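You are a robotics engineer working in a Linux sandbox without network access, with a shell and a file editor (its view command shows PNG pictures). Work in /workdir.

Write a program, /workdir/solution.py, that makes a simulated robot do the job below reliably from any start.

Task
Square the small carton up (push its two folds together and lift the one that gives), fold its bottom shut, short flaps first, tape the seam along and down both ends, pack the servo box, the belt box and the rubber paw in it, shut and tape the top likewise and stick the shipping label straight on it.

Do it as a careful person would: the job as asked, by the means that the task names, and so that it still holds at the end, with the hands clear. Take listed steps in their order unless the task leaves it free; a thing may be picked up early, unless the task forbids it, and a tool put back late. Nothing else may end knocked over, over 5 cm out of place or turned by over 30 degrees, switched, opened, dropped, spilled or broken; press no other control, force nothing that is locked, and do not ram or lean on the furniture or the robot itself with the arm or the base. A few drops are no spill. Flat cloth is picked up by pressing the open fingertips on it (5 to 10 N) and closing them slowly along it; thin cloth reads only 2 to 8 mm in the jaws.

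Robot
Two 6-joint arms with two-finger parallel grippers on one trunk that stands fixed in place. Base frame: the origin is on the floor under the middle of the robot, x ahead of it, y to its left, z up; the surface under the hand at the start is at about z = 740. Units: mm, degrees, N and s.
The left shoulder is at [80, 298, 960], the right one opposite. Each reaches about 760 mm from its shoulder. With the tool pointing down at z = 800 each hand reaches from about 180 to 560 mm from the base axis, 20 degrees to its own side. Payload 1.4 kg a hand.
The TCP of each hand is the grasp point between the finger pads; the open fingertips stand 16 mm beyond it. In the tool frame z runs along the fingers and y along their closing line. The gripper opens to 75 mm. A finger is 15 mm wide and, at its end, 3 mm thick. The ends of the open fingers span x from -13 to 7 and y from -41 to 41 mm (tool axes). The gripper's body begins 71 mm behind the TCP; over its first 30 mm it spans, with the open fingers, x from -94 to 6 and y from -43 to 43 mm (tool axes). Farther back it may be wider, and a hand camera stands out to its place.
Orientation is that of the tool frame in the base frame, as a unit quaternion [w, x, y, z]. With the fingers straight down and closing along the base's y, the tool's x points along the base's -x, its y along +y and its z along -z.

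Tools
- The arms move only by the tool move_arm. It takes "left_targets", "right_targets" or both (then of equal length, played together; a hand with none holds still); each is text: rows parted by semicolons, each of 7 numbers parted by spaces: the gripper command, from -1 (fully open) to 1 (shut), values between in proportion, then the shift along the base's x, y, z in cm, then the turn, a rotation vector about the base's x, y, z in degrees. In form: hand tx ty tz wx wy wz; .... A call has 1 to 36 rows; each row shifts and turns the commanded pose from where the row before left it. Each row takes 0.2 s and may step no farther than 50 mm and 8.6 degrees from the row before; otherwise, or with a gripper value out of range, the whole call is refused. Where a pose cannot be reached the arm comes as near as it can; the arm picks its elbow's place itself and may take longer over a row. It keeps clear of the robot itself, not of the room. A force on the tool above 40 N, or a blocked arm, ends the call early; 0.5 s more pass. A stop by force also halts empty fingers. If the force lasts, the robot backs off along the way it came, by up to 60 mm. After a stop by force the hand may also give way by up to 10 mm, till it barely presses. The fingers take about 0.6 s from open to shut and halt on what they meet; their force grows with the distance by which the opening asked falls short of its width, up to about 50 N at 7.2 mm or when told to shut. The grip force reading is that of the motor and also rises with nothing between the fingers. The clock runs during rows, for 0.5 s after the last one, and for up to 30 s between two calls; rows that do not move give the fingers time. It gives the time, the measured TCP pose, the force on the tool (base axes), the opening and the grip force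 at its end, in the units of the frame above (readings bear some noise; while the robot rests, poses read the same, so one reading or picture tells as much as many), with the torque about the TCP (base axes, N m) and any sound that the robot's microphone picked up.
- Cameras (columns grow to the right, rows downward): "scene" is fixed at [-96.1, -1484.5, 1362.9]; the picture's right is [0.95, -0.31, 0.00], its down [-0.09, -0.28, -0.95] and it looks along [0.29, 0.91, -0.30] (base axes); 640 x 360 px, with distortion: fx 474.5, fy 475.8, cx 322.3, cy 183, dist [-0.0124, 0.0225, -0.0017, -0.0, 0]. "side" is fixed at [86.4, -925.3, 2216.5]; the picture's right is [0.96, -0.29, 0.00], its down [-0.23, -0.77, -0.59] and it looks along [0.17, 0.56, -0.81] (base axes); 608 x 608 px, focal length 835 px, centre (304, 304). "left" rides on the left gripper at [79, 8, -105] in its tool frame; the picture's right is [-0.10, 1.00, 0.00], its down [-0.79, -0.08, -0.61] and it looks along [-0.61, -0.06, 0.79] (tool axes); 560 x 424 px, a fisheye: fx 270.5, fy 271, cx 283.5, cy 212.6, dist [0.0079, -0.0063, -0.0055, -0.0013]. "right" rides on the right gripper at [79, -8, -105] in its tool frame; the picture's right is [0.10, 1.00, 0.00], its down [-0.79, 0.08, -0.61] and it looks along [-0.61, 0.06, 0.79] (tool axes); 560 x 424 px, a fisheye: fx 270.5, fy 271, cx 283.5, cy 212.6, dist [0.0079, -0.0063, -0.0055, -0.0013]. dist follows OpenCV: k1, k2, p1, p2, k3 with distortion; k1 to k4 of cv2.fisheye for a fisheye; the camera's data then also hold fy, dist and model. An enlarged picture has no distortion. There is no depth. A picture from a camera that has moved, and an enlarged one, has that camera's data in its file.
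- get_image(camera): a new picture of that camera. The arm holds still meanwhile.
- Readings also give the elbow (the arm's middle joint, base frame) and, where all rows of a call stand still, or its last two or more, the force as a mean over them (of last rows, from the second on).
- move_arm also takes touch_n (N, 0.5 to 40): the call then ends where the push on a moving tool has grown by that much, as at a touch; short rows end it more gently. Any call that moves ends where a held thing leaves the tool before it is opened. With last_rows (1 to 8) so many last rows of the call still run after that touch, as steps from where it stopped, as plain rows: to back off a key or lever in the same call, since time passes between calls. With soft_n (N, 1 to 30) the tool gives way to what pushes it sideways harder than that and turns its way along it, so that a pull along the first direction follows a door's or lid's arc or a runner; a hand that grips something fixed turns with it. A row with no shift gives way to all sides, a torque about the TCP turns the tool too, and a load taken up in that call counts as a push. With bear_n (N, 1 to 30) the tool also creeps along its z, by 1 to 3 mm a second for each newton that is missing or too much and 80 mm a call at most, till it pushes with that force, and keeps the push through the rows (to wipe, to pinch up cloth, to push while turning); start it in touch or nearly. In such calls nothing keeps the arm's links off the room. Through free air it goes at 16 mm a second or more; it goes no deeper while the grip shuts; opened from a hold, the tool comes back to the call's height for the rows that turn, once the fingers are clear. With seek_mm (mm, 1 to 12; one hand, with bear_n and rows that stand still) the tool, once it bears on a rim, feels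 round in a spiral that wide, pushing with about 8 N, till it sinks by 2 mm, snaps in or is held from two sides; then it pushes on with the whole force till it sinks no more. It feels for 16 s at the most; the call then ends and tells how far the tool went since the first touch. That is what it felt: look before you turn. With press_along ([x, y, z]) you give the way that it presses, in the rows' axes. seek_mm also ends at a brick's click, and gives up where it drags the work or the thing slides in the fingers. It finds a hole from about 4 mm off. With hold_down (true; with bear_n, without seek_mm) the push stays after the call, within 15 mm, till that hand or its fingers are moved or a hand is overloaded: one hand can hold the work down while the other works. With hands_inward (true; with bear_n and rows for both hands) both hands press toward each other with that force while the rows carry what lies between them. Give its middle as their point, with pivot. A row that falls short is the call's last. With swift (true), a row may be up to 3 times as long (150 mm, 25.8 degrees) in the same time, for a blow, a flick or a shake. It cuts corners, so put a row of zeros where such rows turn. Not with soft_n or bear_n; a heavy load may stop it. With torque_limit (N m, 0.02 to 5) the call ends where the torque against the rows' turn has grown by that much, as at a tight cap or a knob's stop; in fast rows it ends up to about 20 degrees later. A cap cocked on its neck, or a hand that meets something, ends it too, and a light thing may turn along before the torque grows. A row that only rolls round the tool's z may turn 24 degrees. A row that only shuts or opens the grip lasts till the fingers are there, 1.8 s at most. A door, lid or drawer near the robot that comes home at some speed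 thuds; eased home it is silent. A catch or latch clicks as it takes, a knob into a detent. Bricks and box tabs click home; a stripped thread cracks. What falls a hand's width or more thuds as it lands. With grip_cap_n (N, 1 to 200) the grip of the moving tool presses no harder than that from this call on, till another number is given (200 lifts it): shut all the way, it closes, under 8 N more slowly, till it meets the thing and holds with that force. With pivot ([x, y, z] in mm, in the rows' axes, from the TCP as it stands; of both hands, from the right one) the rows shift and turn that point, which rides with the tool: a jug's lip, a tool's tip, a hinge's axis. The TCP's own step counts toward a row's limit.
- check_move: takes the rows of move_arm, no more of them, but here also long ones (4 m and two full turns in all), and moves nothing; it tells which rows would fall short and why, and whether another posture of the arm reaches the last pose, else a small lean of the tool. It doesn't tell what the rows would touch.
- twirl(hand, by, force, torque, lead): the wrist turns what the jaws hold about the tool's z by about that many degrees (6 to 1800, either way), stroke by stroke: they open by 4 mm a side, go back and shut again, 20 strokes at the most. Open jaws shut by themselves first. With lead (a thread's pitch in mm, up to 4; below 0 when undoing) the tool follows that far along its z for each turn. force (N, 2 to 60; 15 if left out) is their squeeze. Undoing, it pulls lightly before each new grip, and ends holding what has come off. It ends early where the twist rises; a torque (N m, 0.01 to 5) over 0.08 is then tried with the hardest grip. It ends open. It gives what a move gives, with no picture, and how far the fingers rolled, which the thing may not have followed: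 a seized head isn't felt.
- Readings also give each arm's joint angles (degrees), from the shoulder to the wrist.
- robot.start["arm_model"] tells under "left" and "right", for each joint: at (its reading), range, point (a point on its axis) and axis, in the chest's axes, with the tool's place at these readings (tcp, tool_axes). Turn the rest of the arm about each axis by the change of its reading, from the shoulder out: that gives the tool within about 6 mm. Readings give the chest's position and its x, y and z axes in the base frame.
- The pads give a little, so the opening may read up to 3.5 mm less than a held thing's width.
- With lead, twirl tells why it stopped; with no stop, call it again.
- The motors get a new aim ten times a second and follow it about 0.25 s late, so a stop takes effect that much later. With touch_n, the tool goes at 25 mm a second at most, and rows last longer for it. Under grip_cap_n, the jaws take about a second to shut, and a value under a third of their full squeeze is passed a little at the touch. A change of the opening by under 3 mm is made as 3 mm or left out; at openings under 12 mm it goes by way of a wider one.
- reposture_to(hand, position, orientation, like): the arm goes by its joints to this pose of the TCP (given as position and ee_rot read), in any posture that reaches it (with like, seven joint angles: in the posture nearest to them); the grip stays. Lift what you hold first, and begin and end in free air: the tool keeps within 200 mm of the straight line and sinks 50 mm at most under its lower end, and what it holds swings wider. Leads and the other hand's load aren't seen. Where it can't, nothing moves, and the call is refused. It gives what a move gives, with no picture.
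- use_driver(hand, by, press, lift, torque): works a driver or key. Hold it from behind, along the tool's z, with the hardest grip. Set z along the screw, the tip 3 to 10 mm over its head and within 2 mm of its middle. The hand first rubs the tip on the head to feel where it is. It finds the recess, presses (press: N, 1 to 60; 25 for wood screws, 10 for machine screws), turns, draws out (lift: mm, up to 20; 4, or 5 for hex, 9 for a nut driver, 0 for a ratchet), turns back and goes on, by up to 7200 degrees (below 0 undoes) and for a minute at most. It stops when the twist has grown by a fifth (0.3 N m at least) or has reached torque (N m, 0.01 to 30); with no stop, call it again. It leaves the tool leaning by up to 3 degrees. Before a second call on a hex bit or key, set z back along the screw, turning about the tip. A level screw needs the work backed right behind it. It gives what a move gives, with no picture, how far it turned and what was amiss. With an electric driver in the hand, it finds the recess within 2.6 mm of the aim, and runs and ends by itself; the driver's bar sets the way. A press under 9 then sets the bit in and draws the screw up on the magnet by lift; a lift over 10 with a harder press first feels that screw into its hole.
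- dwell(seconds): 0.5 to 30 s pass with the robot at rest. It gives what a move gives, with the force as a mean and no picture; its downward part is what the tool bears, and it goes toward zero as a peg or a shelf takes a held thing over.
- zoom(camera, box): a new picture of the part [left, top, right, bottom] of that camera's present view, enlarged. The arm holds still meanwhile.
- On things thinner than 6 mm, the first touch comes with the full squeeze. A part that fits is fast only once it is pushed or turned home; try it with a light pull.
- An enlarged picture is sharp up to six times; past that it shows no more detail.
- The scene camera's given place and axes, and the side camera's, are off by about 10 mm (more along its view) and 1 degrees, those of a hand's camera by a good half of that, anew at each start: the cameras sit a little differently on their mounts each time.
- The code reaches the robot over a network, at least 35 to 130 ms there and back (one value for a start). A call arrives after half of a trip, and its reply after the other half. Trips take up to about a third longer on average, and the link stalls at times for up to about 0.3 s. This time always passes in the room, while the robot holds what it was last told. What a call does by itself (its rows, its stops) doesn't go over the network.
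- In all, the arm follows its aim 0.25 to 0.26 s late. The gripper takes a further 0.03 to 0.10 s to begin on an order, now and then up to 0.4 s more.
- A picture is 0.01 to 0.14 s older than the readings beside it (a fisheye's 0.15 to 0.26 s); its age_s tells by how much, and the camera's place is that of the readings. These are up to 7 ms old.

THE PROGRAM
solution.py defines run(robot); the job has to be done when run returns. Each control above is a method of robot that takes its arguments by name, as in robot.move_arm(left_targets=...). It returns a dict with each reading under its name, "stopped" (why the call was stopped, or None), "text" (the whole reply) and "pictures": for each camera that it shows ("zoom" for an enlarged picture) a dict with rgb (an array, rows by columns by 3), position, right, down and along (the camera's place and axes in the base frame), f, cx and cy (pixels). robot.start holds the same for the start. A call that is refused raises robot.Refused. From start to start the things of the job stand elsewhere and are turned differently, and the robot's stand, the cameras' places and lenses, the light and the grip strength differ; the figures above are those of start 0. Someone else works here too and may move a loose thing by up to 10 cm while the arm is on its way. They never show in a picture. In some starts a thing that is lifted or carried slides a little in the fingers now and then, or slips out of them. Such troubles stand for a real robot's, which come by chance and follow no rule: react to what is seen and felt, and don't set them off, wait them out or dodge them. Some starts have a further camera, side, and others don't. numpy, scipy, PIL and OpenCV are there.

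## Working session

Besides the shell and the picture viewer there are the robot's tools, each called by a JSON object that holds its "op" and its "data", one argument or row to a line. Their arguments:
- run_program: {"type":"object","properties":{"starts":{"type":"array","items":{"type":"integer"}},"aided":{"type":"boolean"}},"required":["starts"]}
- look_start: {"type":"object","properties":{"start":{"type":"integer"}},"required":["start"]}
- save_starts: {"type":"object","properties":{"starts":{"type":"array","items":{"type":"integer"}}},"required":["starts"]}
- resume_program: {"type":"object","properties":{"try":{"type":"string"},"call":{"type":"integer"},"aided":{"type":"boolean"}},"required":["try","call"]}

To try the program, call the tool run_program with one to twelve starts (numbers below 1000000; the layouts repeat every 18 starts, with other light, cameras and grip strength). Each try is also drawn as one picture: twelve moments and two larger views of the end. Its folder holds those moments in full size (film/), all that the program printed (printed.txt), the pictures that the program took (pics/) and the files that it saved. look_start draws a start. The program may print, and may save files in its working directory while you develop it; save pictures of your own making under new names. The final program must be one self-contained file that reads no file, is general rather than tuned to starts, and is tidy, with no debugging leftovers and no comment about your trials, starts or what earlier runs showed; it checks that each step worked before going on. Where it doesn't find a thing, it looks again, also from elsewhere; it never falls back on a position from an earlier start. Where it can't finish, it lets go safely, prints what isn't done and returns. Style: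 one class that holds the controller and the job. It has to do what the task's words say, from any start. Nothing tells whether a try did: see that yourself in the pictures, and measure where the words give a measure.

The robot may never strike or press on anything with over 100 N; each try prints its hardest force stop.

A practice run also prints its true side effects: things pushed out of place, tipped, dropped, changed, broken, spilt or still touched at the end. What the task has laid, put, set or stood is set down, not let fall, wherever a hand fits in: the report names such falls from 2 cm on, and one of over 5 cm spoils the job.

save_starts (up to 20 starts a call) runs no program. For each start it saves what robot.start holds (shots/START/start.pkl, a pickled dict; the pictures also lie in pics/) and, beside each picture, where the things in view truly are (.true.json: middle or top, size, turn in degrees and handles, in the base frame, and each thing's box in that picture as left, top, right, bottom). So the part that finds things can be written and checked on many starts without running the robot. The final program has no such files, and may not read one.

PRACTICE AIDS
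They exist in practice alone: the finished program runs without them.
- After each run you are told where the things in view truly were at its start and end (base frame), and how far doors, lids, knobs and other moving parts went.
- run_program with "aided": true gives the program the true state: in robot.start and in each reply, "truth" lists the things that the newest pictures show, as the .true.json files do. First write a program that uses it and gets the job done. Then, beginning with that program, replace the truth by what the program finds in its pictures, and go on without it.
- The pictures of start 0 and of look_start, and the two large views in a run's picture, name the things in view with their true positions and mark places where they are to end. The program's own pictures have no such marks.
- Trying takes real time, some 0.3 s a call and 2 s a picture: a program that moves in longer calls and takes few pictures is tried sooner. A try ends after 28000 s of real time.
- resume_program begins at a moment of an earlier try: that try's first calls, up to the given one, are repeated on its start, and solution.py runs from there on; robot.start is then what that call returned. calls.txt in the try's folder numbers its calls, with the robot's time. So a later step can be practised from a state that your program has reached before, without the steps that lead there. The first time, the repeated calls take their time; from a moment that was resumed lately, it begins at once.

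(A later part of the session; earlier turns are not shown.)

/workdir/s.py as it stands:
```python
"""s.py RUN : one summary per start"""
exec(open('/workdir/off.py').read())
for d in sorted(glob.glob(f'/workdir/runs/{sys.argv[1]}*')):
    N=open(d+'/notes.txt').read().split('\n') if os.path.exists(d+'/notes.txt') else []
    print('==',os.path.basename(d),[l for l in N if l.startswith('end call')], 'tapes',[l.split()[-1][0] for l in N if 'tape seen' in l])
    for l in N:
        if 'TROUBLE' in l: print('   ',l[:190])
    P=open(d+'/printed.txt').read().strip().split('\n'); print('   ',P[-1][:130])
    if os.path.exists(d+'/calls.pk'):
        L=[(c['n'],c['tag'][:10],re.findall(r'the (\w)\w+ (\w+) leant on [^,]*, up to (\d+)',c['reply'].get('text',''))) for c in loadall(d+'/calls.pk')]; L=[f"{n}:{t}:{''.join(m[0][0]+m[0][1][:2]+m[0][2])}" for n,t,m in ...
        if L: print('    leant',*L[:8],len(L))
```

```bash
cd /workdir && cat src/a_head.py && cat src/d_arm.py
```

```text
"""Make up, pack, tape and label a small carton with a two-armed robot.

The arms are soft and read their poses some millimetres wrong. So the job begins with a survey, in which
the hand cameras calibrate the arms and map the table. From then on each step looks, acts and looks again.
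Units are mm, degrees and N, and places are given in the base frame unless they say otherwise.
"""
import re
from collections import namedtuple
from types import SimpleNamespace

import cv2
import numpy as np
from scipy.linalg import block_diag
from scipy.spatial.distance import cdist
from scipy.spatial.transform import Rotation

X, Y, Z = np.eye(3)
ZERO = np.zeros(3)
TABLE = 740.0

# The robot
HANDS = ('left', 'right')
SIDE = {'left': -1, 'right': 1}
OTHER = {'left': 'right', 'right': 'left'}
SHOULDER = {'left': np.array([60.0, 300, 960]), 'right': np.array([60.0, -300, 960])}
SHOULDER_LINK, UPPER_ARM, FOREARM, WRIST_LINK, ELBOW_BEND = 20.0, 264.0, 252.25, 74.0, 13.76
WRIST_TO_TCP = np.array([44.0, 0, 166.3])
JOINT_RANGE = np.array([[-148, 173], [-88, 118], [ELBOW_BEND + 19, 175], [-88, 88], [2, 178], [-118, 118]])
STIFFNESS = np.array([80, 80, 80, 11.5, 11.5, 11.5])    # N m per radian at the motors
PLAY = np.array([0, 0.04, 0.12, 0.35, 1.0, 0])          # degrees per N m that the motors do not read
HOME = np.array([-10, 12, 95, 68, 90, -10])
OPEN, SHUT = 75.0, 0.0
TIP = np.array([0, 0, 16.0])
CAMERA = np.array([79.0, 0, -105])
GAZE = np.array([-0.3, 0, 0.954])                       # the line of sight that the fingers leave free
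SURVEY_JOINTS = np.array([[0, 19, 106, 49, 131, -84], [27, 15, 119, 1, 99, -86], [24, 42, 60, 77, 78, -93],
                          [31, 40, 89, 76, 144, -101], [62, 14, 131, 62, 143, 3], [51, 31, 78, 72, 93, 103],
                          [19, 26, 93, 52, 53, 77], [-6, 16, 107, 56, 49, 78], [-31, 10, 140, -15, 43, 101]])

MAP_STEP = 5.0
MAP_X, MAP_Y = np.arange(150, 800, MAP_STEP), np.arange(-780, 500, MAP_STEP)

# The carton: inner size, the heights of its walls (the short ones are lower), its flaps and the tape's width
LENGTH, WIDTH, CARD, FLAP, TAPE = 220.0, 150.0, 3.5, 76.0, 48.0
HINGES = np.array([44.0, 44, 48, 48])    # from the middle of the walls at -x, +x, -y and +y
CREASE_MOMENTS = (300.0, 300, 420, 420)    # N mm
SHORT, LONG = (0, 1), (3, 2)    # the flaps that the left and the right hand fold

# The tape gun as it lies on its side, with x from its handle to its roller
HUB = np.array([37.0, 11, 29])
HANDLE = np.array([-90.0, -15, 29])
ROLLER = np.array([143.0, -45, 29])
GUN_CENTRE, GUN_WEIGHT = np.array([15.0, -5, 26]), 5.0
HOIST = np.array([430.0, -430, 55, 0])    # where it is lifted and lowered, well inside the table's edges: x, y, yaw and roll

# The things to pack lie on a board about as thick as the carton's floor, and the label on a feeder
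BOARD, FEEDER = TABLE + 8, TABLE + 75
LABEL_Y = -28.0    # where the label goes, from the seam

SURE = 0.16    # the least score at which a fit of the carton's edges is believed

# The carton's heading while its short flaps are folded, while it is shut and taped, and while it is packed
WORK_YAW, TAPE_YAW, PACK_YAW = -39.0, -31.0, -132.0

Pose = namedtuple('Pose', 'p R')
Box = namedtuple('Box', 'p R half')
# The tool's point `tip` is to be at p and to exert force and moment there; along `gives` it goes where the work lets it.
Aim = namedtuple('Aim', 'p R tip force moment gives', defaults=(TIP, ZERO, ZERO, ZERO))

# The carton's middle and heading, the angle between its walls, the fold of the flaps at the end that is worked on,
# whether it lies on a long wall, whether its other end is shut, and whether the end that is worked on is taped.
Carton = namedtuple('Carton', 'x y yaw wall flaps lying shut taped', defaults=(False,))
# A thing's parts for many guesses at once: their middles, their half axes as columns, and which of them are round.
Solids = namedtuple('Solids', 'centres halves round')

# A small thing: the measure of its colour and the levels of that to try, its size, and its corners for a size.
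Thing = namedtuple('Thing', 'name measure levels size corners')
# Where a thing was seen: the frame of its underside, and its size as it lies.
Sight = namedtuple('Sight', 'p R size')
# Where a thing goes in the carton, how far from its middle it is gripped, and how the tool leans along and across it.
Berth = namedtuple('Berth', 'p offset lean tilt')

TRUNK = [Box(np.array([60.0, 0, 821]), np.eye(3), np.array([100, 400, 36])),
         Box(np.array([-30.0, 0, 1000]), np.eye(3), np.array([40, 60, 300]))]


class Packer:
    """The controller of both arms, what it sees, and the job."""

    def __init__(self, robot):
        self.robot = robot
        self.reading = robot.start
        self.random = np.random.default_rng(0)
        self.errors = {hand: np.zeros(12) for hand in HANDS}    # of six joint readings, camera place and camera turn
        self.mount = {}    # each hand camera's pose on its tool, as told
        self.wood = {}    # the table's tint in each hand camera
        self.order = {hand: self.read_pose(hand) for hand in HANDS}    # the commanded poses, in the robot's own terms
        self.lag = {hand: np.zeros(6) for hand in HANDS}    # what has to be added to an aim for the hand to get there
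        self.opening = {hand: OPEN for hand in HANDS}
        self.load = {hand: () for hand in HANDS}    # spheres that cover what a hand holds
        self.busy = {hand: False for hand in HANDS}    # whether a hand presses on something or holds it
        self.heard = ''
        self.floor = TABLE + 130    # free travel stays above this height
        self.edge_room = self.free_room = None    # maps of the distance to the table's edge and to the things on it
        self.leaflet = self.gun = None
        self.carton = self.last_seen = None    # the carton as it should now be, and as it was last seen
        self.sealed = False    # whether the end that is worked on was seen to be fully taped
        self.bench = self.dock = None    # where the carton is folded and taped, and where it is packed
        self.park = self.gun_home = None    # where the gun lies ready, and where it belongs
        self.held = {}    # the width of what a hand carries, and how to lay that down should the job break off
        self.slant = 0    # how far the fingers that hold the label point aside of its length
        self.to_pack = [SERVO, BELT, PAW]
        self.sights = {}    # where the small things were last seen

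    # ------------------------------------------------------------------------------------------------ the arms

    def read_pose(self, hand):
        w, x, y, z = self.reading[f'{hand}_ee_rot']
        return Pose(vec(*self.reading[f'{hand}_position']), Rotation.from_quat([x, y, z, w]).as_matrix())

    def width(self, hand):
        return self.reading[f'{hand}_width']

    def true_pose(self, hand, read):
        return shifted(hand, read, lambda *arm: self.errors[hand][:6] + droop(*arm))

    def as_read(self, hand, true):
        return shifted(hand, true, lambda *arm: -self.errors[hand][:6] - droop(*arm))

    def pose(self, hand):
        return self.true_pose(hand, self.read_pose(hand))

    def joints(self, hand):
        return inverse(hand, self.order[hand])[0]

    def command(self, hand, aim):
        """The pose to order for an aim, and whether it is turned as asked.

        Where the arm falls short, the tool leans outward, or else the joints stop at their ends.
        """
        def order(lean):
            R = spin(np.cross(aim.p - SHOULDER[hand], Z), lean) @ turned(self.lag[hand][3:]) @ aim.R
            pose = Pose(aim.p + self.lag[hand][:3] - R @ aim.tip, R)
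            return pose if inverse(hand, pose)[1] < -12 else self.as_read(hand, loaded(hand, pose, aim.p, aim.force, aim.moment))
        for lean in range(0, 41, 2):
            pose = order(lean)
            if inverse(hand, pose)[1] > 2:
                return pose, lean == 0
        q, margin = inverse(hand, order(0))
        if margin < -10:
            raise RuntimeError(f'the {hand} hand cannot reach {aim.p.round()}')
        return forward(hand, np.clip(q, *(JOINT_RANGE + (3, -3)).T))[0], False

    def play(self, paths, step=35, swing=7, rest=0, **options):
        """Move hands together through lists of commanded poses, in rows of at most `step` mm and `swing` degrees."""
        rows = []
        for leg in zip(*[zip([self.order[hand], *path], path) for hand, path in paths.items()]):
            moves = np.array([np.r_[end.p - start.p, rotvec(end.R @ start.R.T)] for start, end in leg])
            count = 1 + int(max(norm(moves[:, :3]).max() / step, norm(moves[:, 3:]).max() / swing))
            rows += [moves / count] * count
        rows += [np.zeros((len(paths), 6))] * rest
        self.heard = ''
        for first in range(0, len(rows), 36):
            self.run_rows(list(paths), np.array(rows[first:first + 36]), options)

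    def run_rows(self, hands, rows, options):
        """Make one call with rows of shifts and turns for each hand, and keep track of the commanded poses."""
        targets = {f'{hand}_targets': rows_text(self.opening[hand], rows[:, i]) for i, hand in enumerate(hands)}
        self.reading = self.robot.move_arm(**targets, **options)
        self.heard += str(self.reading.get('heard') or '')
        trouble = self.reading['stopped']
        short = re.search(r'(left|right) hand out of reach.*?row (\d+).*?by ([\d.]+) mm and ([\d.]+)', self.reading['text'])
        if short and not trouble:
            trouble, rows = short[0], rows[:int(short[2])]
            last = rows[-1, hands.index(short[1])]
            rows[-1] *= max(1 - (float(short[3]) + 5 * float(short[4])) / (norm(last[:3]) + 5 * norm(last[3:]) + 1e-6), 0)
        for row in rows:
            for hand, move in zip(hands, row):
                self.order[hand] = Pose(self.order[hand].p + move[:3], turned(move[3:]) @ self.order[hand].R)
        if self.reading['stopped']:
            self.order = {hand: self.read_pose(hand) for hand in HANDS}
        for hand, (width, _) in list(self.held.items()):
            if self.width(hand) < width - 8 or f'({hand} hand): the held thing left' in str(trouble):
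                self.carries(hand, ())
                trouble = f'the {hand} hand has lost what it held'
        if trouble:
            raise RuntimeError(f'a move ended early: {trouble}')

    def carries(self, hand, spheres, put_back=None):
        """Note the spheres that cover what a hand now holds, if anything, and how to lay it down."""
        self.load[hand] = spheres
        self.held.pop(hand, None)
        if put_back:
            self.held[hand] = self.width(hand), put_back

    def drive(self, step=12, swing=5, gain=0.5, turn_gain=0.0, **aims):
        """Move hands in straight lines to an aim or through a list of aims, and learn how far they lag behind."""
        aims = {hand: aim if isinstance(aim, list) else [aim] for hand, aim in aims.items()}
        commands = {hand: [self.command(hand, aim) for aim in path] for hand, path in aims.items()}
        self.play({hand: [pose for pose, _ in path] for hand, path in commands.items()}, step, swing)
        misses = {}
        for hand, path in aims.items():
            aim, pose, as_asked = path[-1], self.pose(hand), commands[hand][-1][1]
            self.busy[hand] = aim.force.any() or len(self.load[hand]) > 0
            misses[hand] = aim.p - at(pose, *aim.tip)
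            self.lag[hand] = self.lag[hand] + np.r_[gain * (misses[hand] - aim.gives * (misses[hand] @ aim.gives)),
                                                    turn_gain * as_asked * rotvec(aim.R @ pose.R.T)]
            self.lag[hand] = np.clip(self.lag[hand], -vec(25, 25, 25, 8, 8, 8), vec(25, 25, 25, 8, 8, 8))
        return misses

    def settle(self, within=2.0, step=15, turn_gain=0.0, **aims):
        """Drive to aims in free air, and again until the hands are there."""
        for _ in range(4):
            if max(map(norm, self.drive(step, gain=0.8, turn_gain=turn_gain, **aims).values())) < within:
                return

    def lower(self, hand, aims):
        """Bring open fingers down round a thing in short steps, and give up if they land on it."""
        for aim in aims:
            if self.drive(10, **{hand: aim})[hand][2] < -7:
                raise RuntimeError(f'the {hand} hand comes down on something')

    def grip(self, hand, opening, **options):
        self.opening[hand] = opening
        self.play({hand: [self.order[hand]]}, **options)
        return self.width(hand)

    def wait(self, seconds):
        self.reading = self.robot.dwell(seconds=seconds)

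    def room(self, hand, q):
        """How much room postures have, beyond a margin, to the table's things, the robot, the leaflet and the carton."""
        centres, radii = self.spheres(hand, q)
        other, other_radii = self.spheres(OTHER[hand], inverse(OTHER[hand], self.read_pose(OTHER[hand]))[0])
        apart = (cdist(centres.reshape(-1, 3), other) - other_radii).min(-1).reshape(centres.shape[:-1])
        from_base = norm(centres[..., :-17, :2] - SHOULDER[hand][:2]) - radii[:-17]
        boxes = TRUNK + [box for box in (self.leaflet, self.carton and carton_box(self.carton)) if box]
        return stack((centres[..., 2] - radii).min(-1) - self.floor, (apart - radii).min(-1) - 45, from_base.min(-1) - 90,
                     *[box_gap(box, centres, radii) - 25 for box in boxes])

    def spheres(self, hand, q):
        return arm_spheres(hand, q + self.errors[hand][:6], self.opening[hand], self.load[hand])

    def route(self, hand, goal):
        """Joint angles along a short free way to the posture `goal`, or None. Near its ends it may have less room."""
        start = self.joints(hand)
        lever = vec(6, 6, 5, 3, 3, 2)
        noise = self.random.normal(size=(400, 2, 6)) * np.linspace(0.3, 1.6, 400)[:, None, None] * (12, 12, 14, 18, 14, 14)
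        vias = np.array([0.8 * start + 0.2 * goal, 0.2 * start + 0.8 * goal]) + noise - vec(0, 8, 3, -6, 0, 0)
        vias[::3] = (start + goal) / 2 + 1.5 * noise[::3, :1] - vec(0, 10, 3, -6, 0, 0)
        ways = [np.vstack([start, via, goal]) for via in np.clip(vias, JOINT_RANGE[:, 0] + 6, JOINT_RANGE[:, 1] - 6)]
        ways.sort(key=lambda corners: norm(np.diff(corners, axis=0) * lever).sum())
        for corners in [np.array([start, goal])] + ways:
            marks = np.r_[0, np.cumsum(norm(np.diff(corners, axis=0) * lever) + 1e-6)]
            gone = np.linspace(0, marks[-1], int(marks[-1] / 20) + 2)
            q = stack(*[np.interp(gone, marks, angles) for angles in corners.T])
            room = self.room(hand, q)
            least = np.minimum(room[0] + 0.1 * gone[:, None], room[-1] + 0.1 * gone[::-1, None])
            if (room > np.minimum(least, 0) - 3).all() and np.allclose(inverse(hand, forward(hand, q)[0])[0], q):
                return q
        return None

    def travel(self, **goals):
        """Bring hands through free air, one after the other, to aims or to joint angles. An idle hand makes way."""
        idle = {hand for hand in HANDS if not self.busy[hand]}
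        for hand, goal in goals.items():
            idle.discard(hand)
            self.lag[hand] = np.zeros(6)
            q = inverse(hand, self.command(hand, goal)[0])[0] if isinstance(goal, Aim) else goal
            may_yield = idle and q is not HOME
            path = None if may_yield and self.room(hand, q)[1] < 0 else self.route(hand, q)
            if path is None and may_yield:
                self.travel(**{OTHER[hand]: HOME})
                path = self.route(hand, q)
            if path is None:
                raise RuntimeError(f'the {hand} hand finds no free way')
            self.follow(hand, path)

    def follow(self, hand, path):
        self.lag[hand] = np.zeros(6)
        self.play({hand: [Pose(p, R) for p, R in zip(*forward(hand, path[1:])[0])]}, rest=2)

    # --------------------------------------------------------------------------------------------- the cameras

    def camera_pose(self, view):
        tool, errors, mount = self.true_pose(view.hand, view.tool), self.errors[view.hand], self.mount[view.hand]
        return Pose(at(tool, *mount.p + errors[6:9]), tool.R @ turned(errors[9:]) @ mount.R)

    def picture(self, hand, show_load=False):
        """A view from a hand's camera, with the mask of the pixels that the robot does not cover."""
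        shot = self.robot.get_image(camera=hand)['pictures'][hand]
        tool = self.read_pose(hand)
        self.mount.setdefault(hand, Pose(local(tool, shot['position']), tool.R.T @ axes(shot['along'], shot['right'])))
        view = SimpleNamespace(hand=hand, rgb=shot['rgb'], tint=tint_of(shot['rgb']), tool=tool, edges={},
                               dist=shot['dist'], focal=vec(shot['f'], shot['fy']), centre=vec(shot['cx'], shot['cy']))
        view.p, view.R = self.camera_pose(view)
        view.clear = cv2.circle(np.zeros(view.rgb.shape[:2], np.uint8), view.centre.astype(int), 272, 255, -1)
        for arm in HANDS:
            centres, radii = arm_spheres(arm, inverse(arm, self.pose(arm))[0], self.width(arm),
                                         () if show_load else self.load[arm])
            for centre, radius in zip(local(view, centres), radii):
                if centre[2] > 0.3 * norm(centre) > 0.4 * radius:
                    cv2.circle(view.clear, pixels(view, centre).astype(int),
                               int(view.focal[0] * np.arcsin(radius / norm(centre))) + 8, 0, -1)
        return view

    def face(self, hand, target, bearing, elevation=55, distance=380):
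        """Turn a hand's camera on a point from about the given bearing, elevation and distance, as the arm can manage."""
        if self.pose(hand).p[2] > self.floor:
            self.opening[hand] = SHUT
        stray = self.random.normal(size=(3000, 3)) * np.linspace(0.3, 2, 3000)[:, None]
        eyes = target + (distance + 30 * stray[:, :1]) * mix(heading(bearing + 15 * stray[:, 1]), Z,
                                                            np.minimum(elevation + 8 * stray[:, 2], 88))
        R = axes(target - eyes, heading(self.random.uniform(0, 360, 3000))) @ axes(GAZE, X).T
        q, margin = inverse(hand, Pose(eyes - R @ CAMERA, R))
        cost = dot(stray, stray) + norm(q - self.joints(hand)) / 40
        for batch in np.array_split(np.argsort(np.where(margin > 8, cost, np.inf))[:1500], 10):
            goals = q[batch][(margin[batch] > 8) & (self.room(hand, q[batch]).min(-1) > 5)]
            for path in (self.route(hand, goal) for goal in goals[:2]):
                if path is not None:
                    return self.follow(hand, path)
        raise RuntimeError(f'the {hand} camera finds no place to look from')

    def look(self, hand, *where):
        self.face(hand, *where)
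        return self.picture(hand)

    def calibrate(self, views):
        """Adjust views, features and the arms' errors until they agree. Returns the well-placed features."""
        tracks = feature_tracks(views)
        count, size = len(tracks), 6 * len(views)
        view_of, uv = map(np.array, zip(*[sight for track in tracks for sight in track]))
        point_of = np.repeat(np.arange(count), [len(track) for track in tracks])
        rays = np.array([bearings(views[i], pixel) for i, pixel in zip(view_of, uv)])
        lens = views[0]
        for turn, scale in enumerate([15] * 3 + [6] * 3 + [2.5] * 3 + [1] * 9):
            eyes, R = np.array([view.p for view in views])[view_of], np.array([view.R for view in views])[view_of]
            if turn in (0, 3, 6, 9):
                points, good = triangulate(eyes, (R @ rays[..., None])[..., 0], point_of, count)
            seen = points[point_of] - eyes
            inside = (seen[:, None] @ R)[:, 0]
            error = pixels(lens, inside) - pixels(lens, rays)
            by_point = stack(*[pixels(lens, inside + 1e-3 * e) - pixels(lens, inside) for e in (X, Y, Z)]) \
                @ R.transpose(0, 2, 1) * 1e3
            by_view = np.concatenate([-by_point, np.cross(by_point, seen[:, None])], -1)
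            weight = (good[point_of] / (1 + dot(error, error) / scale ** 2) / max(0.4, scale / 3) ** 2)[:, None, None]
            point_t, view_t = weight * by_point.transpose(0, 2, 1), weight * by_view.transpose(0, 2, 1)
            firmness = sum_by(point_of, point_t @ by_point, count) * (1 + 1e-4 * np.eye(3)) + 1e-7 * np.eye(3)
            point_pull = sum_by(point_of, point_t @ error[..., None], count)[..., 0]
            if turn == 12:
                bare = cv2.erode(np.float32(norm(self.table_tints(views)[..., 1:]) < 0.06), np.ones((3, 3)))
                sure = good & (np.linalg.inv(firmness)[:, 2, 2] < 6) & (on_map(bare, points) > 0.5)
                sure &= np.abs(points[:, 2] - TABLE) < 25
                on_top = sure & (np.abs(points[:, 2] - np.median(points[sure, 2])) < 6)
            if turn >= 12:
                firmness[on_top, 2, 2] += 0.25
                point_pull[on_top, 2] += 0.25 * (points[on_top, 2] - TABLE)
            spread = np.linalg.inv(firmness)
            link = np.zeros((count, len(views), 6, 3))
            link[point_of, view_of] = view_t @ by_point
            link = link.reshape(count, size, 3)
            matrix, pull = self.arm_terms(views)
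            matrix[:size, :size] += block_diag(*sum_by(view_of, view_t @ by_view, len(views))) \
                - np.tensordot(link @ spread, link, ((0, 2), (0, 2)))
            pull[:size] += sum_by(view_of, view_t @ error[..., None], len(views)).ravel() \
                - (link @ spread @ point_pull[..., None]).sum(0)[:, 0]
            change = -np.linalg.solve(matrix, pull)
            points = points - (spread @ (point_pull + change[:size] @ link)[..., None])[..., 0]
            for view, step in zip(views, change[:size].reshape(-1, 6)):
                view.p, view.R = view.p + step[:3], turned(np.degrees(step[3:])) @ view.R
            for hand, step in zip(HANDS, change[size:].reshape(2, 12)):
                self.errors[hand] = self.errors[hand] + step
        if (np.bincount(view_of, good[point_of] & (norm(error) < 1), len(views)) > 20).mean() < 0.6:
            raise RuntimeError('the survey shows too little to calibrate the arms')
        return points[good & (np.trace(spread, axis1=1, axis2=2) < 9)]

    def arm_terms(self, views):
        """Normal equations that tie each view to its arm, and keep the arms' errors small."""
        size = 6 * len(views)
        prior = np.tile(np.repeat([1.5, 1.5, 5, 0.35], 3) ** -2.0, 2)
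        slack = np.repeat([0.6, np.radians(0.09)], 3) ** -2.0
        matrix = np.diag(np.r_[np.zeros(size), prior])
        pull = np.r_[np.zeros(size), prior * np.concatenate([self.errors[hand] for hand in HANDS])]
        for i, view in enumerate(views):
            expected = self.camera_pose(view)
            tool, places, directions = forward(view.hand, inverse(view.hand, view.tool)[0])
            by_joints = np.radians(np.vstack([np.cross(directions, expected.p - places).T, directions.T]))
            slope = np.zeros((6, size + 24))
            slope[:, 6 * i:6 * i + 6] = np.eye(6)
            first = size + 12 * HANDS.index(view.hand)
            slope[:, first:first + 12] = -np.hstack([by_joints, block_diag(tool.R, np.radians(tool.R))])
            matrix += slope.T * slack @ slope
            pull += slope.T * slack @ np.r_[view.p - expected.p, np.radians(rotvec(view.R @ expected.R.T))]
        return matrix, pull
```

```bash
cd /workdir && python3 s.py 084 2>&1 | cut -c1-220 | head -30 && sed -n 1,400p src/f_job.py
```

```text
== 084_start72 ['end call 819 t 1643.7 cpu 114'] tapes ['T', 'T']
    The carton is packed, taped and labelled.
    leant 450:pack the s:lfo4 1

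    # ------------------------------------------------------------------------------------- the survey and the plan

    def survey(self):
        """Calibrate the arms, map the table, find the carton and the gun, and choose where to work."""
        self.opening = {hand: SHUT for hand in HANDS}
        self.travel(left=HOME, right=HOME)
        views = []
        for hand in HANDS:
            for q in SURVEY_JOINTS:
                self.travel(**{hand: q})
                views.append(self.picture(hand))
            self.travel(**{hand: HOME})
        self.take_stock(views, self.calibrate(views))
        self.see_gun()
        self.see_carton()

    def take_stock(self, views, points):
        tints = self.table_tints(views)
        self.leaflet = self.find_leaflet(points)
        self.gun = self.gun_guesses(views, 0)[0]
        self.map_table(tints)
        card = looks_card(tints).astype(np.float32) * (self.free_room > 0) * (self.edge_room > 0)
        sheet = grid(np.linspace(-175, 175, 15), np.linspace(-114, 114, 11), 0)
        x, y, yaw = self.climb(lambda places: on_map(card, spread_over(places, sheet)).mean(-1),
                               vec(450, -120, -90), [70, 110, 60], 15, first=3000)
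        views = sorted(views, key=lambda view: unit(view.p - vec(x, y, TABLE)) @ view.R[:, 2])[:6]
        fits = [self.fine_fit(views, carton_shape(FLAT), np.r_[x, y, yaw + half_turn, FLAT.wall, FLAT.flaps],
                              [8, 8, 3] + [0] * 5) for half_turn in (0, 180)]
        x, y, yaw = max(fits, key=lambda fit: fit[1])[0][:3]
        self.carton = FLAT._replace(x=x, y=y, yaw=wrap(yaw + 80) - 80)
        self.floor = TABLE + 90
        places = grid(np.arange(405, 475, 5), np.arange(-120, -30, 5))
        shortfall = np.maximum(175 - on_map(self.free_room, places), 0) + np.maximum(135 - on_map(self.edge_room, places), 0)
        self.bench = places[np.argmin(4 * shortfall + norm(places - (425, -70)))]
        places = grid(np.arange(370, 475, 5), np.arange(-120, -30, 5))
        shortfall = np.maximum(158 - on_map(self.free_room, places), 0) + np.maximum(90 - on_map(self.edge_room, places), 0)
        self.dock = places[np.argmin(4 * shortfall + norm(places - (385, -50)))]

    def sheet_room(self, places):
        """How much room the flat carton has at rows of x, y and yaw, before it meets a thing or tips off the table."""
        return np.minimum(on_map(self.free_room, spread_over(places, SHEET_RIM)).min(-1), on_map(self.edge_room, places) - 105)

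    def sheet_cost(self, places):
        """How badly rows of x, y and yaw suit the flat carton for being squared up."""
        ledge, fold, tube = np.moveaxis(spread_over(places, vec([-70, -122, 0], [-185, -60, 0], [-75, 0, 0])), -2, 0)
        return norm(tube[..., :2] - self.bench - (0, 30)) + 3 * np.abs(places[..., 2] + 78) \
            + 6 * np.maximum(22 - self.sheet_room(places), 0) + 6 * np.maximum(20 - on_map(self.edge_room, ledge), 0) \
            + 2 * np.maximum(70 - on_map(self.free_room, fold), 0) + 2 * np.maximum(295 - ledge[..., 0], 0)

    def sheet_way(self):
        """Rows of x, y and yaw along which the flat carton can slide to where it is squared up."""
        places = grid(self.bench[0] + np.arange(-20, 70, 5), self.bench[1] + np.arange(-110, 20, 5), np.arange(-90, -69, 2))
        start, goal = vec(*self.carton[:3]), places[self.sheet_cost(places).argmin()]
        shares = grid(np.linspace(0, 1, 5), np.arange(-80, 81, 10), np.arange(-80, 81, 10))
        vias = start + shares[:, :1] * (goal - start) + stack(shares[:, 1], shares[:, 2], 0)
        gone = np.linspace(0, 1, 13)[1:, None]
        ways = np.concatenate([start + gone * (vias - start)[:, None], vias[:, None] + gone * (goal - vias)[:, None]], 1)
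        length = norm((vias - start) * (1, 1, 3)) + norm((goal - vias) * (1, 1, 3))
        return ways[np.argmin(length + 3 * np.maximum(18 - self.sheet_room(ways), 0).sum(-1) + norm(shares[:, 1:]) / 10)]

    def parking_place(self):
        """Where the gun can lie clear of the work, turned so that the hand can take it with the grip for taping."""
        places = grid(np.arange(320, 480, 10), np.arange(-600, -400, 10), np.arange(10, 70, 5))
        spheres = spread_over(places, GUN_SPHERES[:, :3] * (1, 1, 0))
        swept = spread_over(self.sheet_way()[::-4], SHEET_RIM).reshape(-1, 3)
        from_sheet = (cdist(spheres.reshape(-1, 3), swept).min(-1).reshape(len(places), -1) - GUN_SPHERES[:, 3]).min(-1)
        from_things = (on_map(self.free_room, spheres) - GUN_SPHERES[:, 3]).min(-1)
        margins = [(from_sheet - 50) / 30, (from_things - 15) / 20, (on_map(self.edge_room, spheres[:, 3]) - 45) / 20]
        for held in (TAPE_GRIP, CARRY_GRIPS[0]):
            for grip in np.moveaxis(spread_over(places, local(held, ZERO) + vec(ZERO, 110 * Z)), 1, 0):
                margins.append((inverse('right', Pose(grip, spin(Z, places[:, 2]) @ held.R.T))[1] - 4) / 6)
        return np.r_[places[np.argmax(np.min(margins, 0) + 0.02 * np.minimum(margins, 3).sum(0))], 0]

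    # ----------------------------------------------------------------------------------------------- going on safely

    def withdraw(self, *hands, back=35, up=45):
        """Draw hands back along their fingers, and then up."""
        poses = {hand: self.pose(hand) for hand in hands}
        self.lag.update({hand: np.zeros(6) for hand in hands})
        self.drive(15, gain=0, **{hand: [Aim(at(pose, 0, 0, 16 - back) + height * Z, pose.R) for height in (8, up)]
                                  for hand, pose in poses.items()})

    def release(self, hand):
        self.carries(hand, ())
        self.busy[hand], self.opening[hand] = False, min(self.width(hand) + 16, OPEN)
        self.play({hand: [self.read_pose(hand)]}, rest=1, grip_cap_n=200)
        if self.room(hand, self.joints(hand))[[0, -1]].min() < 0:
            self.withdraw(hand, up=70)

    def let_go(self):
        """After trouble: free the hands. What one of them carries is laid down, or else kept in it."""
        for hand in sorted(HANDS, key=lambda hand: hand in self.held):
            for _ in range(3):
                try:
                    self.held[hand][1]() if hand in self.held else self.release(hand)
                    break
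                except (RuntimeError, self.robot.Refused) as trouble:
                    print(f'while letting go: {trouble}')

    def attempt(self, action):
        """Tell whether an action goes through. If it does not, free the hands."""
        try:
            action()
        except (RuntimeError, self.robot.Refused) as trouble:
            print(f'Trouble: {trouble}.')
            self.let_go()
            return False
        return True

    def insist(self, done, act, look=None, tries=3):
        """Act and look again until the work is done."""
        for _ in range(tries):
            if done():
                return
            self.attempt(act)
            if self.held:
                raise RuntimeError('a hand cannot lay down what it holds')
            (look or self.see_carton)()
        if not done():
            raise RuntimeError(f'{tries} tries did not do it')

    # ------------------------------------------------------------------------------------------------ the tape gun

    def gun_aim(self, held, pose, point=GUN_CENTRE, force=ZERO, borne=1.0, gives=ZERO):
        """The aim that holds the gun turned as the pose, with its `point` at the pose's place, and bears its weight."""
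        weight = borne * GUN_WEIGHT * Z
        return Aim(pose.p, pose.R @ held.R.T, at(held, *point), force + weight,
                   np.cross(pose.R @ (GUN_CENTRE - point), weight) / 1000, gives)

    def gun_at(self, held, place, height, borne=1.0):
        frame, grip = gun_frame(*place), local(held, ZERO)
        return self.gun_aim(held, Pose(at(frame, *grip) + height * Z, frame.R), grip, borne=borne)

    def take_gun(self, held, way_back):
        """Grip the gun's handle, after a last look from close by."""
        expected = self.gun
        self.opening['right'] = 62
        self.travel(right=self.gun_at(held, self.gun, 110, 0))
        if not self.fit_gun([self.picture('right')], [self.gun]) or gun_gap(self.gun, expected) > 24:
            raise RuntimeError('the tape gun is no longer where it was')
        self.settle(turn_gain=0.7, right=self.gun_at(held, self.gun, 42, 0))
        self.lower('right', [self.gun_at(held, self.gun, height, 0) for height in (24, 12)])
        self.settle(step=10, right=self.gun_at(held, self.gun, 0, 0))
        if abs(self.grip('right', SHUT) - 22) > 5:
            raise RuntimeError('the tape gun is not in the jaws')
        self.carries('right', np.c_[at(held, *GUN_SPHERES[:, :3].T), GUN_SPHERES[:, 3]],
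                     lambda: self.bring_gun_back(held, way_back))

    def lay_gun(self, held, place):
        """Lower the gun, which is held over its place, till the table bears it, and let go of it."""
        self.drive(7, gain=0, right=[self.gun_at(held, place, 4), self.gun_at(held, place, 0, 0)])
        self.carries('right', ())
        self.gun = place
        self.grip('right', 66)
        self.withdraw('right', back=55, up=60)

    def bring_gun_back(self, held, via):
        """Come down with the gun over a place, and carry it low from there to where it lay."""
        self.travel(right=self.gun_at(held, via, 120))
        self.settle(3, turn_gain=0.7, right=self.gun_at(held, via, 70))
        self.drive(gain=0.7, right=[self.gun_at(held, place, 25) for place in (via, self.gun)])
        self.lay_gun(held, self.gun)

    def push_gun(self, start, direction, press):
        """Move the gun by a level stroke of the fingertips, which meanwhile press down so hard."""
        outward = unit((start - SHOULDER['right']) * (X + Y))
        R = axes(mix(-Z, outward, 30), -outward)
        self.opening['right'] = 30
        self.travel(right=Aim(start + 80 * Z, R))
        self.settle(3, right=Aim(start + 20 * Z, R))
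        self.drive(7, gain=0, right=[Aim(start + gone * direction, R, force=press * (0.7 * np.sign(gone) * direction - Z))
                                     for gone in (0, 10, 50, 95)])
        self.withdraw('right', back=0, up=80)
        self.gun = np.r_[self.gun[:2] + 60 * direction[:2], self.gun[2], 0]

    def shift_gun(self, place):
        """Carry the gun, just clear of the table, toward a place as far as the best grip allows.

        If it has fallen upright it is first tipped on to its side, and if it is out of reach it is drawn nearer.
        """
        def course():
            return np.linspace(self.gun, np.r_[place[:2], self.gun[2] + wrap(place[2] - self.gun[2]), 0], 9)

        def reach(held):
            margins = [[margin_of('right', self.gun_at(held, row, height)) for height in (0, 70)] for row in course()]
            return np.cumprod(np.min(margins, 1) > 3).sum()
        frame, held = gun_frame(*self.gun), max(CARRY_GRIPS, key=reach)
        if self.gun[3]:
            return self.push_gun(at(frame, *HUB + 70 * Z) + 22 * Z, -frame.R[:, 2], 0)
        if reach(held) < 2:
            return self.push_gun(at(frame, *HUB + 24 * Z), unit((HOIST[:3] - frame.p) * (X + Y)), 10)
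        self.take_gun(held, self.gun)
        rows, carton = course()[:max(reach(held), 1)], carton_box(self.carton)
        self.gun_home = self.gun if self.gun_home is None else self.gun_home
        height = 18
        if any(box_gap(carton, at(gun_frame(*row), *GUN_SPHERES[:, :3].T), GUN_SPHERES[:, 3]) < 0 for row in rows[1:]):
            height += 2 * carton.half[2]
            self.travel(left=HOME)
        self.drive(8, gain=0, right=[self.gun_at(held, self.gun, 4), *[self.gun_at(held, row, height) for row in rows]])
        self.lay_gun(held, rows[-1])

    def move_gun(self, place, within):
        self.insist(lambda: gun_gap(self.gun, place) < within, lambda: self.shift_gun(place), self.see_gun, tries=10)

    def park_gun(self):
        self.park = self.parking_place() if self.park is None else self.park
        self.move_gun(self.park, 20)

    def return_gun(self):
        self.move_gun(self.park if self.gun_home is None else self.gun_home, 28)

    # -------------------------------------------------------------------------------------------- the flat carton

    def drag_sheet(self):
        """Slide the flat carton, or turn it by up to 60 degrees, under the fingertips of both hands."""
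        start, way_there = vec(*self.carton[:3]), self.sheet_way()
        places = np.vstack([start, way_there[np.abs(way_there[:, 2] - start[2]) < 60][::-2][::-1]])
        half_way = (start[2] + places[-1, 2]) / 2

        def aim(hand, place, height):
            frame = on_table(place[0], place[1], place[2] - half_way)
            return Aim(at(frame, 0, -SIDE[hand] * 100, height), frame.R @ axes(mix(-Z, X, 25), -X))

        def dragging(hand):
            aims = [aim(hand, place, 8) for place in places]
            pulls = unit(np.diff([step.p for step in aims], axis=0))
            return [step._replace(force=3.6 * pull - 5 * Z, gives=Z) for step, pull in zip(aims, [ZERO, *pulls])]
        self.opening = {hand: OPEN for hand in HANDS}
        self.travel(**{hand: aim(hand, start, 100) for hand in HANDS})
        self.settle(3, turn_gain=0.7, **{hand: aim(hand, start, 26) for hand in HANDS})
        self.drive(7, 3, gain=0.7, **{hand: dragging(hand) for hand in HANDS})
        self.settle(5, 7, **{hand: dragging(hand)[-1] for hand in HANDS})
        self.withdraw(*HANDS, back=0, up=90)
        self.carton = self.carton._replace(x=places[-1, 0], y=places[-1, 1], yaw=places[-1, 2])

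    def sheet_misfit(self):
        """How much worse the carton lies than it could, as long as it is flat."""
        return (self.sheet_cost(vec(*self.carton[:3])) - self.sheet_cost(self.sheet_way()[-1])) * (self.carton.wall < 10)

    def lay_out(self):
        allowances = iter((35, 35, 45, 60, 80, 110, 150))
        self.insist(lambda: self.sheet_misfit() < next(allowances), self.drag_sheet, tries=6)

    def open_sheet(self, ledge_height):
        """Hold the lower sheet by the strip that the upper one leaves free, push the other fold in and lift it over."""
        carton = self.carton
        front = on_table(*at(carton_frame(carton), -WIDTH / 2 * cosd(carton.wall), 0, 0)[:2], carton.yaw)
        holding, lifting = front.R @ axes(vec(0.24, 0.53, -1), -X), front.R @ axes(mix(-Z, -X, 30), -Y)
        low_finger, low = TIP - 39 * np.sign(lifting[2, 1]) * Y, min(ledge_height - 6, 1)

        def lift(x, z, force=ZERO):
            return Aim(at(front, x, -25, z), lifting, low_finger, front.R @ force)

        def swing(first, last, push):
            radii = {angle: np.interp(angle, (10, 60), (150, 138)) for angle in np.linspace(first, last, 2 + abs(last - first) // 5)}
            self.drive(gain=0, right=[lift(108 + radius * cosd(angle), radius * sind(angle) - 3 * cosd(angle),
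                                           vec(-push * max(0, 1 - angle / 60), 0, cosd(angle)))
                                      for angle, radius in radii.items()])

        def expect(wall):
            x, y, _ = at(front, WIDTH / 2 * cosd(wall), 0, 0)
            self.carton = carton._replace(x=x, y=y, wall=wall)
        self.opening = {'left': SHUT, 'right': OPEN}
        self.travel(left=Aim(at(front, 5, -150, 100), holding), right=lift(280, 100))
        self.settle(1.5, left=Aim(at(front, 5, -140, ledge_height + 3), holding), right=lift(276, 6))
        for y in np.linspace(-136, -113, 7):
            self.drive(gain=0.8, left=Aim(at(front, 5, y, ledge_height), holding, gives=front.R[:, 1]))
        self.drive(4, gain=0, left=Aim(at(front, 5, -113, 3), holding, force=way(front, 0, 1, -8)))
        self.drive(4, gain=0, right=[lift(274, low), lift(258, low, -3 * X)])
        swing(2, 35, 3)
        expect(35)
        if self.fit_carton([self.picture('left')], search=False) > SURE and self.carton.wall > 24:
            swing(35, 155, 2)
            self.wait(3)
            swing(155, 65, 0)
            expect(88)
        else:
            swing(35, 2, 0)
            expect(FLAT.wall)
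        self.drive(15, gain=0, left=[Aim(at(front, 5, y, z), holding) for y, z in ((-116, 16), (-140, 45), (-150, 110))],
                   right=[lift(250, z) for z in ((115, 125, 140) if self.carton.wall > 45 else (20, 60, 110))])

    def square_up(self):
        def once():
            if self.sheet_misfit() > 150:
                self.lay_out()
            self.open_sheet(next(heights))
        heights = iter((7, 9.5, 4.5, 7, 2, 11))
        self.insist(lambda: self.carton.wall > 84, once, tries=6)

    # ----------------------------------------------------------------------------------------- handling the carton

    def clasp(self, course, swing, outcome):
        """Squeeze the carton's end walls between one pad of each hand, and take that line through rows of x, y, z and yaw."""
        def aims(x, y, z, yaw, gap=0, squeeze=0):
            frame, result = Pose(vec(x, y, z), spin(Z, yaw)), {}
            for hand in HANDS:
                inward = way(frame, -SIDE[hand], 0, 0)
                R = frame.R @ spin(X, 10 if hand == 'left' else swing) @ axes(mix(-Z, -SIDE[hand] * X, 32), -Y)
                result[hand] = Aim(frame.p - (LENGTH / 2 + CARD + gap) * inward, R,
                                   TIP - OPEN / 2 * np.sign(R[:, 1] @ inward) * Y, squeeze * (inward + 0.14 * Z),
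                                   gives=inward * bool(squeeze))
            return result
        box = carton_box(self.carton)
        above = vec(0, 0, max(55, box.p[2] + box.half[2] + 15 - course[0][2]), 0)
        self.opening = {hand: OPEN for hand in HANDS}
        self.travel(**aims(*course[0] + above, 20))
        self.drive(gain=0.7, **aims(*course[0], 15))
        self.drive(**aims(*course[0], 6))
        self.drive(5, **aims(*course[0], 0, 5))
        self.carton = outcome
        for row in course[1:]:
            self.drive(**aims(*row, 0, 5))
        self.lag = {hand: lag / 3 for hand, lag in self.lag.items()}
        self.drive(gain=0.7, **aims(*course[-1], 16))
        self.drive(20, gain=0, **aims(*course[-1] + above, 25))

    def shift_carton(self, start, goal):
        """Clasp the carton along the line at x, y, z and yaw, and carry it just clear of the table to x, y and yaw."""
        change = np.insert(goal, 2, start[2]) - start
        self.clasp([start + share * change + (0, 0, lift, 0)
                    for share, lift in ((0, 0), (0, 9), (0.35, 9), (0.7, 9), (1, 9), (1, 0))],
                   30, Carton(*goal, *self.carton[3:]))

    def swing_tube(self):
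        """Turn the lying tube on the bench, so that the right hand has room to reach into it."""
        carton = self.carton
        line = at(carton_frame(carton), (WIDTH / 2 - 17) * cosd(carton.wall), 0, WIDTH * sind(carton.wall) - 10)
        self.shift_carton(np.r_[line, carton.yaw], np.r_[self.bench + (-5, 5), -48])

    def carry(self, lean, course):
        """Pinch the short flap at +x and take the carton through rows of x, y, yaw, roll and lift, to stand at the last."""
        carton, shear = self.carton, spin(Z, self.carton.wall - 90)
        reach = 74 if carton.lying else 62
        point = (LENGTH + CARD) / 2 * X + shear @ vec(-reach * sind(carton.flaps[1]), -22, HINGES[1] + reach)

        def aim(x, y, yaw, roll, lift, back=0, lean=lean):
            height = middle_height(carton) * cosd(roll) + (WIDTH / 2 + CARD) * sind(roll)
            body = Pose(vec(x, y, TABLE + height + lift), spin(Z, yaw) @ spin(X, roll))
            return Aim(at(body, *point), body.R @ shear @ axes(mix(-Z, -Y, lean), -Y), back * Z)
        start = (*carton[:3], 90 * carton.lying)
        self.opening['right'] = 40
        self.travel(right=aim(*start, 70 * carton.lying, 55))
        self.settle(turn_gain=0.7, right=aim(*start, 0, 45))
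        self.settle(3, 12, right=aim(*start, 0))
        pinched = 1.2 < self.grip('right', SHUT) < 6
        if pinched:
            start = course[-1][:4]
            self.carton = Carton(*start[:3], *carton[3:5], False, carton.shut)
            self.drive(gain=0, right=[aim(*row) for row in course])
            self.drive(5, gain=0, right=aim(*start, 1))
        self.grip('right', 30)
        self.drive(15, gain=0, right=aim(*start, 1, 55, min(lean, 5) if pinched else lean))

    def stand_up(self):
        """Roll the lying carton up, so that the end to be worked on is on top."""
        def roll():
            start, goal = vec(*self.carton[:3]), np.r_[self.bench - (8, 12), PACK_YAW if self.carton.shut else -150]
            self.carry(32, [(*start + share * (goal - start), angle, lift)
                            for share, angle, lift in ((0.06, 75, 10), (0.45, 45, 22), (0.75, 20, 22), (1, 0, 16))])
        self.insist(lambda: not self.carton.lying, lambda: self.swing_tube() if self.carton.yaw < -60 else roll(), tries=5)

    def turn_to(self, place, yaw, within):
        """Bring the standing carton to a place and a heading: by a short flap while that stands up, else clasped."""
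        def turn():
            start, goal = vec(*self.carton[:3]), np.r_[place, yaw - (self.carton.wall - 90) / 2]
            if self.carton.flaps[1] < 20:
                self.carry(-15, [(*start + share * (goal - start), 0, 10) for share in (0, 0.25, 0.5, 0.75, 1)])
            else:
                self.shift_carton(np.insert(start, 2, TABLE + top_of(self.carton) - 22), goal)

        def is_there():
            return norm(place - self.carton[:2]) < 3.5 * within and abs(yaw - yaw_of(square_frame(self.carton))) < within
        self.insist(is_there, turn)

    def tip_over(self):
        """Tip the carton on to a long wall, sliding it back on its edge to make room."""
        self.turn_to(self.bench, WORK_YAW - 6, 6)
        frame, height = square_frame(self.carton), top_of(self.carton)
        slides = grid(np.arange(-20, 51, 10), np.arange(-200, -129, 10), 0)
        far_end = grid(np.linspace(-115, 115, 7), (130 + height, 155 + height), 0)
        room = on_map(self.free_room, at(frame, *np.moveaxis(slides[:, None] + far_end, -1, 0))).min(-1)
        off_table = np.maximum(15 - on_map(self.edge_room, at(frame, *(slides + (-60, 77, 0)).T)), 0)
        too_near = np.maximum(240 - at(frame, *(slides + (-113, 8, 0)).T)[:, 0], 0)
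        slide = slides[np.argmin(np.maximum(20 - room, 0) + off_table + 3 * too_near + norm(slides + 150 * Y) / 8)]
        x, y, _ = at(frame, *slide + (77 + middle_height(self.carton)) * Y)
        self.clasp([np.r_[at(frame, *vec(0, 77, up) + share * slide + spin(X, -angle) @ vec(0, -134, height - 17)), yaw_of(frame)]
                    for angle, share, up in ((0, 0, 0), (10, 0, 0), (15, 0.5, 0), (21, 1, 0), (30, 1, -3), (42, 1, -3),
                                             (55, 1, -3), (70, 1, -3), (82, 1, 0), (90, 1, 0))],
                   42, Carton(x, y, yaw_of(frame), 180 - self.carton.wall, np.zeros(4), True, True))

    # ----------------------------------------------------------------------------------------------------- folding

    def flap_aims(self, flaps, angles, radii=56, pushes=0, sinks=2, ups=0):
        """Aims for the shut fingertips of both hands on opposite flaps; they push inward, or outward if pushes < 0."""
        aims, frame = {}, square_frame(self.carton)
        for hand, (flap, angle, radius, push, sink, up) in zip(HANDS, np.broadcast(flaps, angles, radii, pushes, sinks, ups)):
            hinge = crease(self.carton, flap)
            inward = hinge.R[:, 0]
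```

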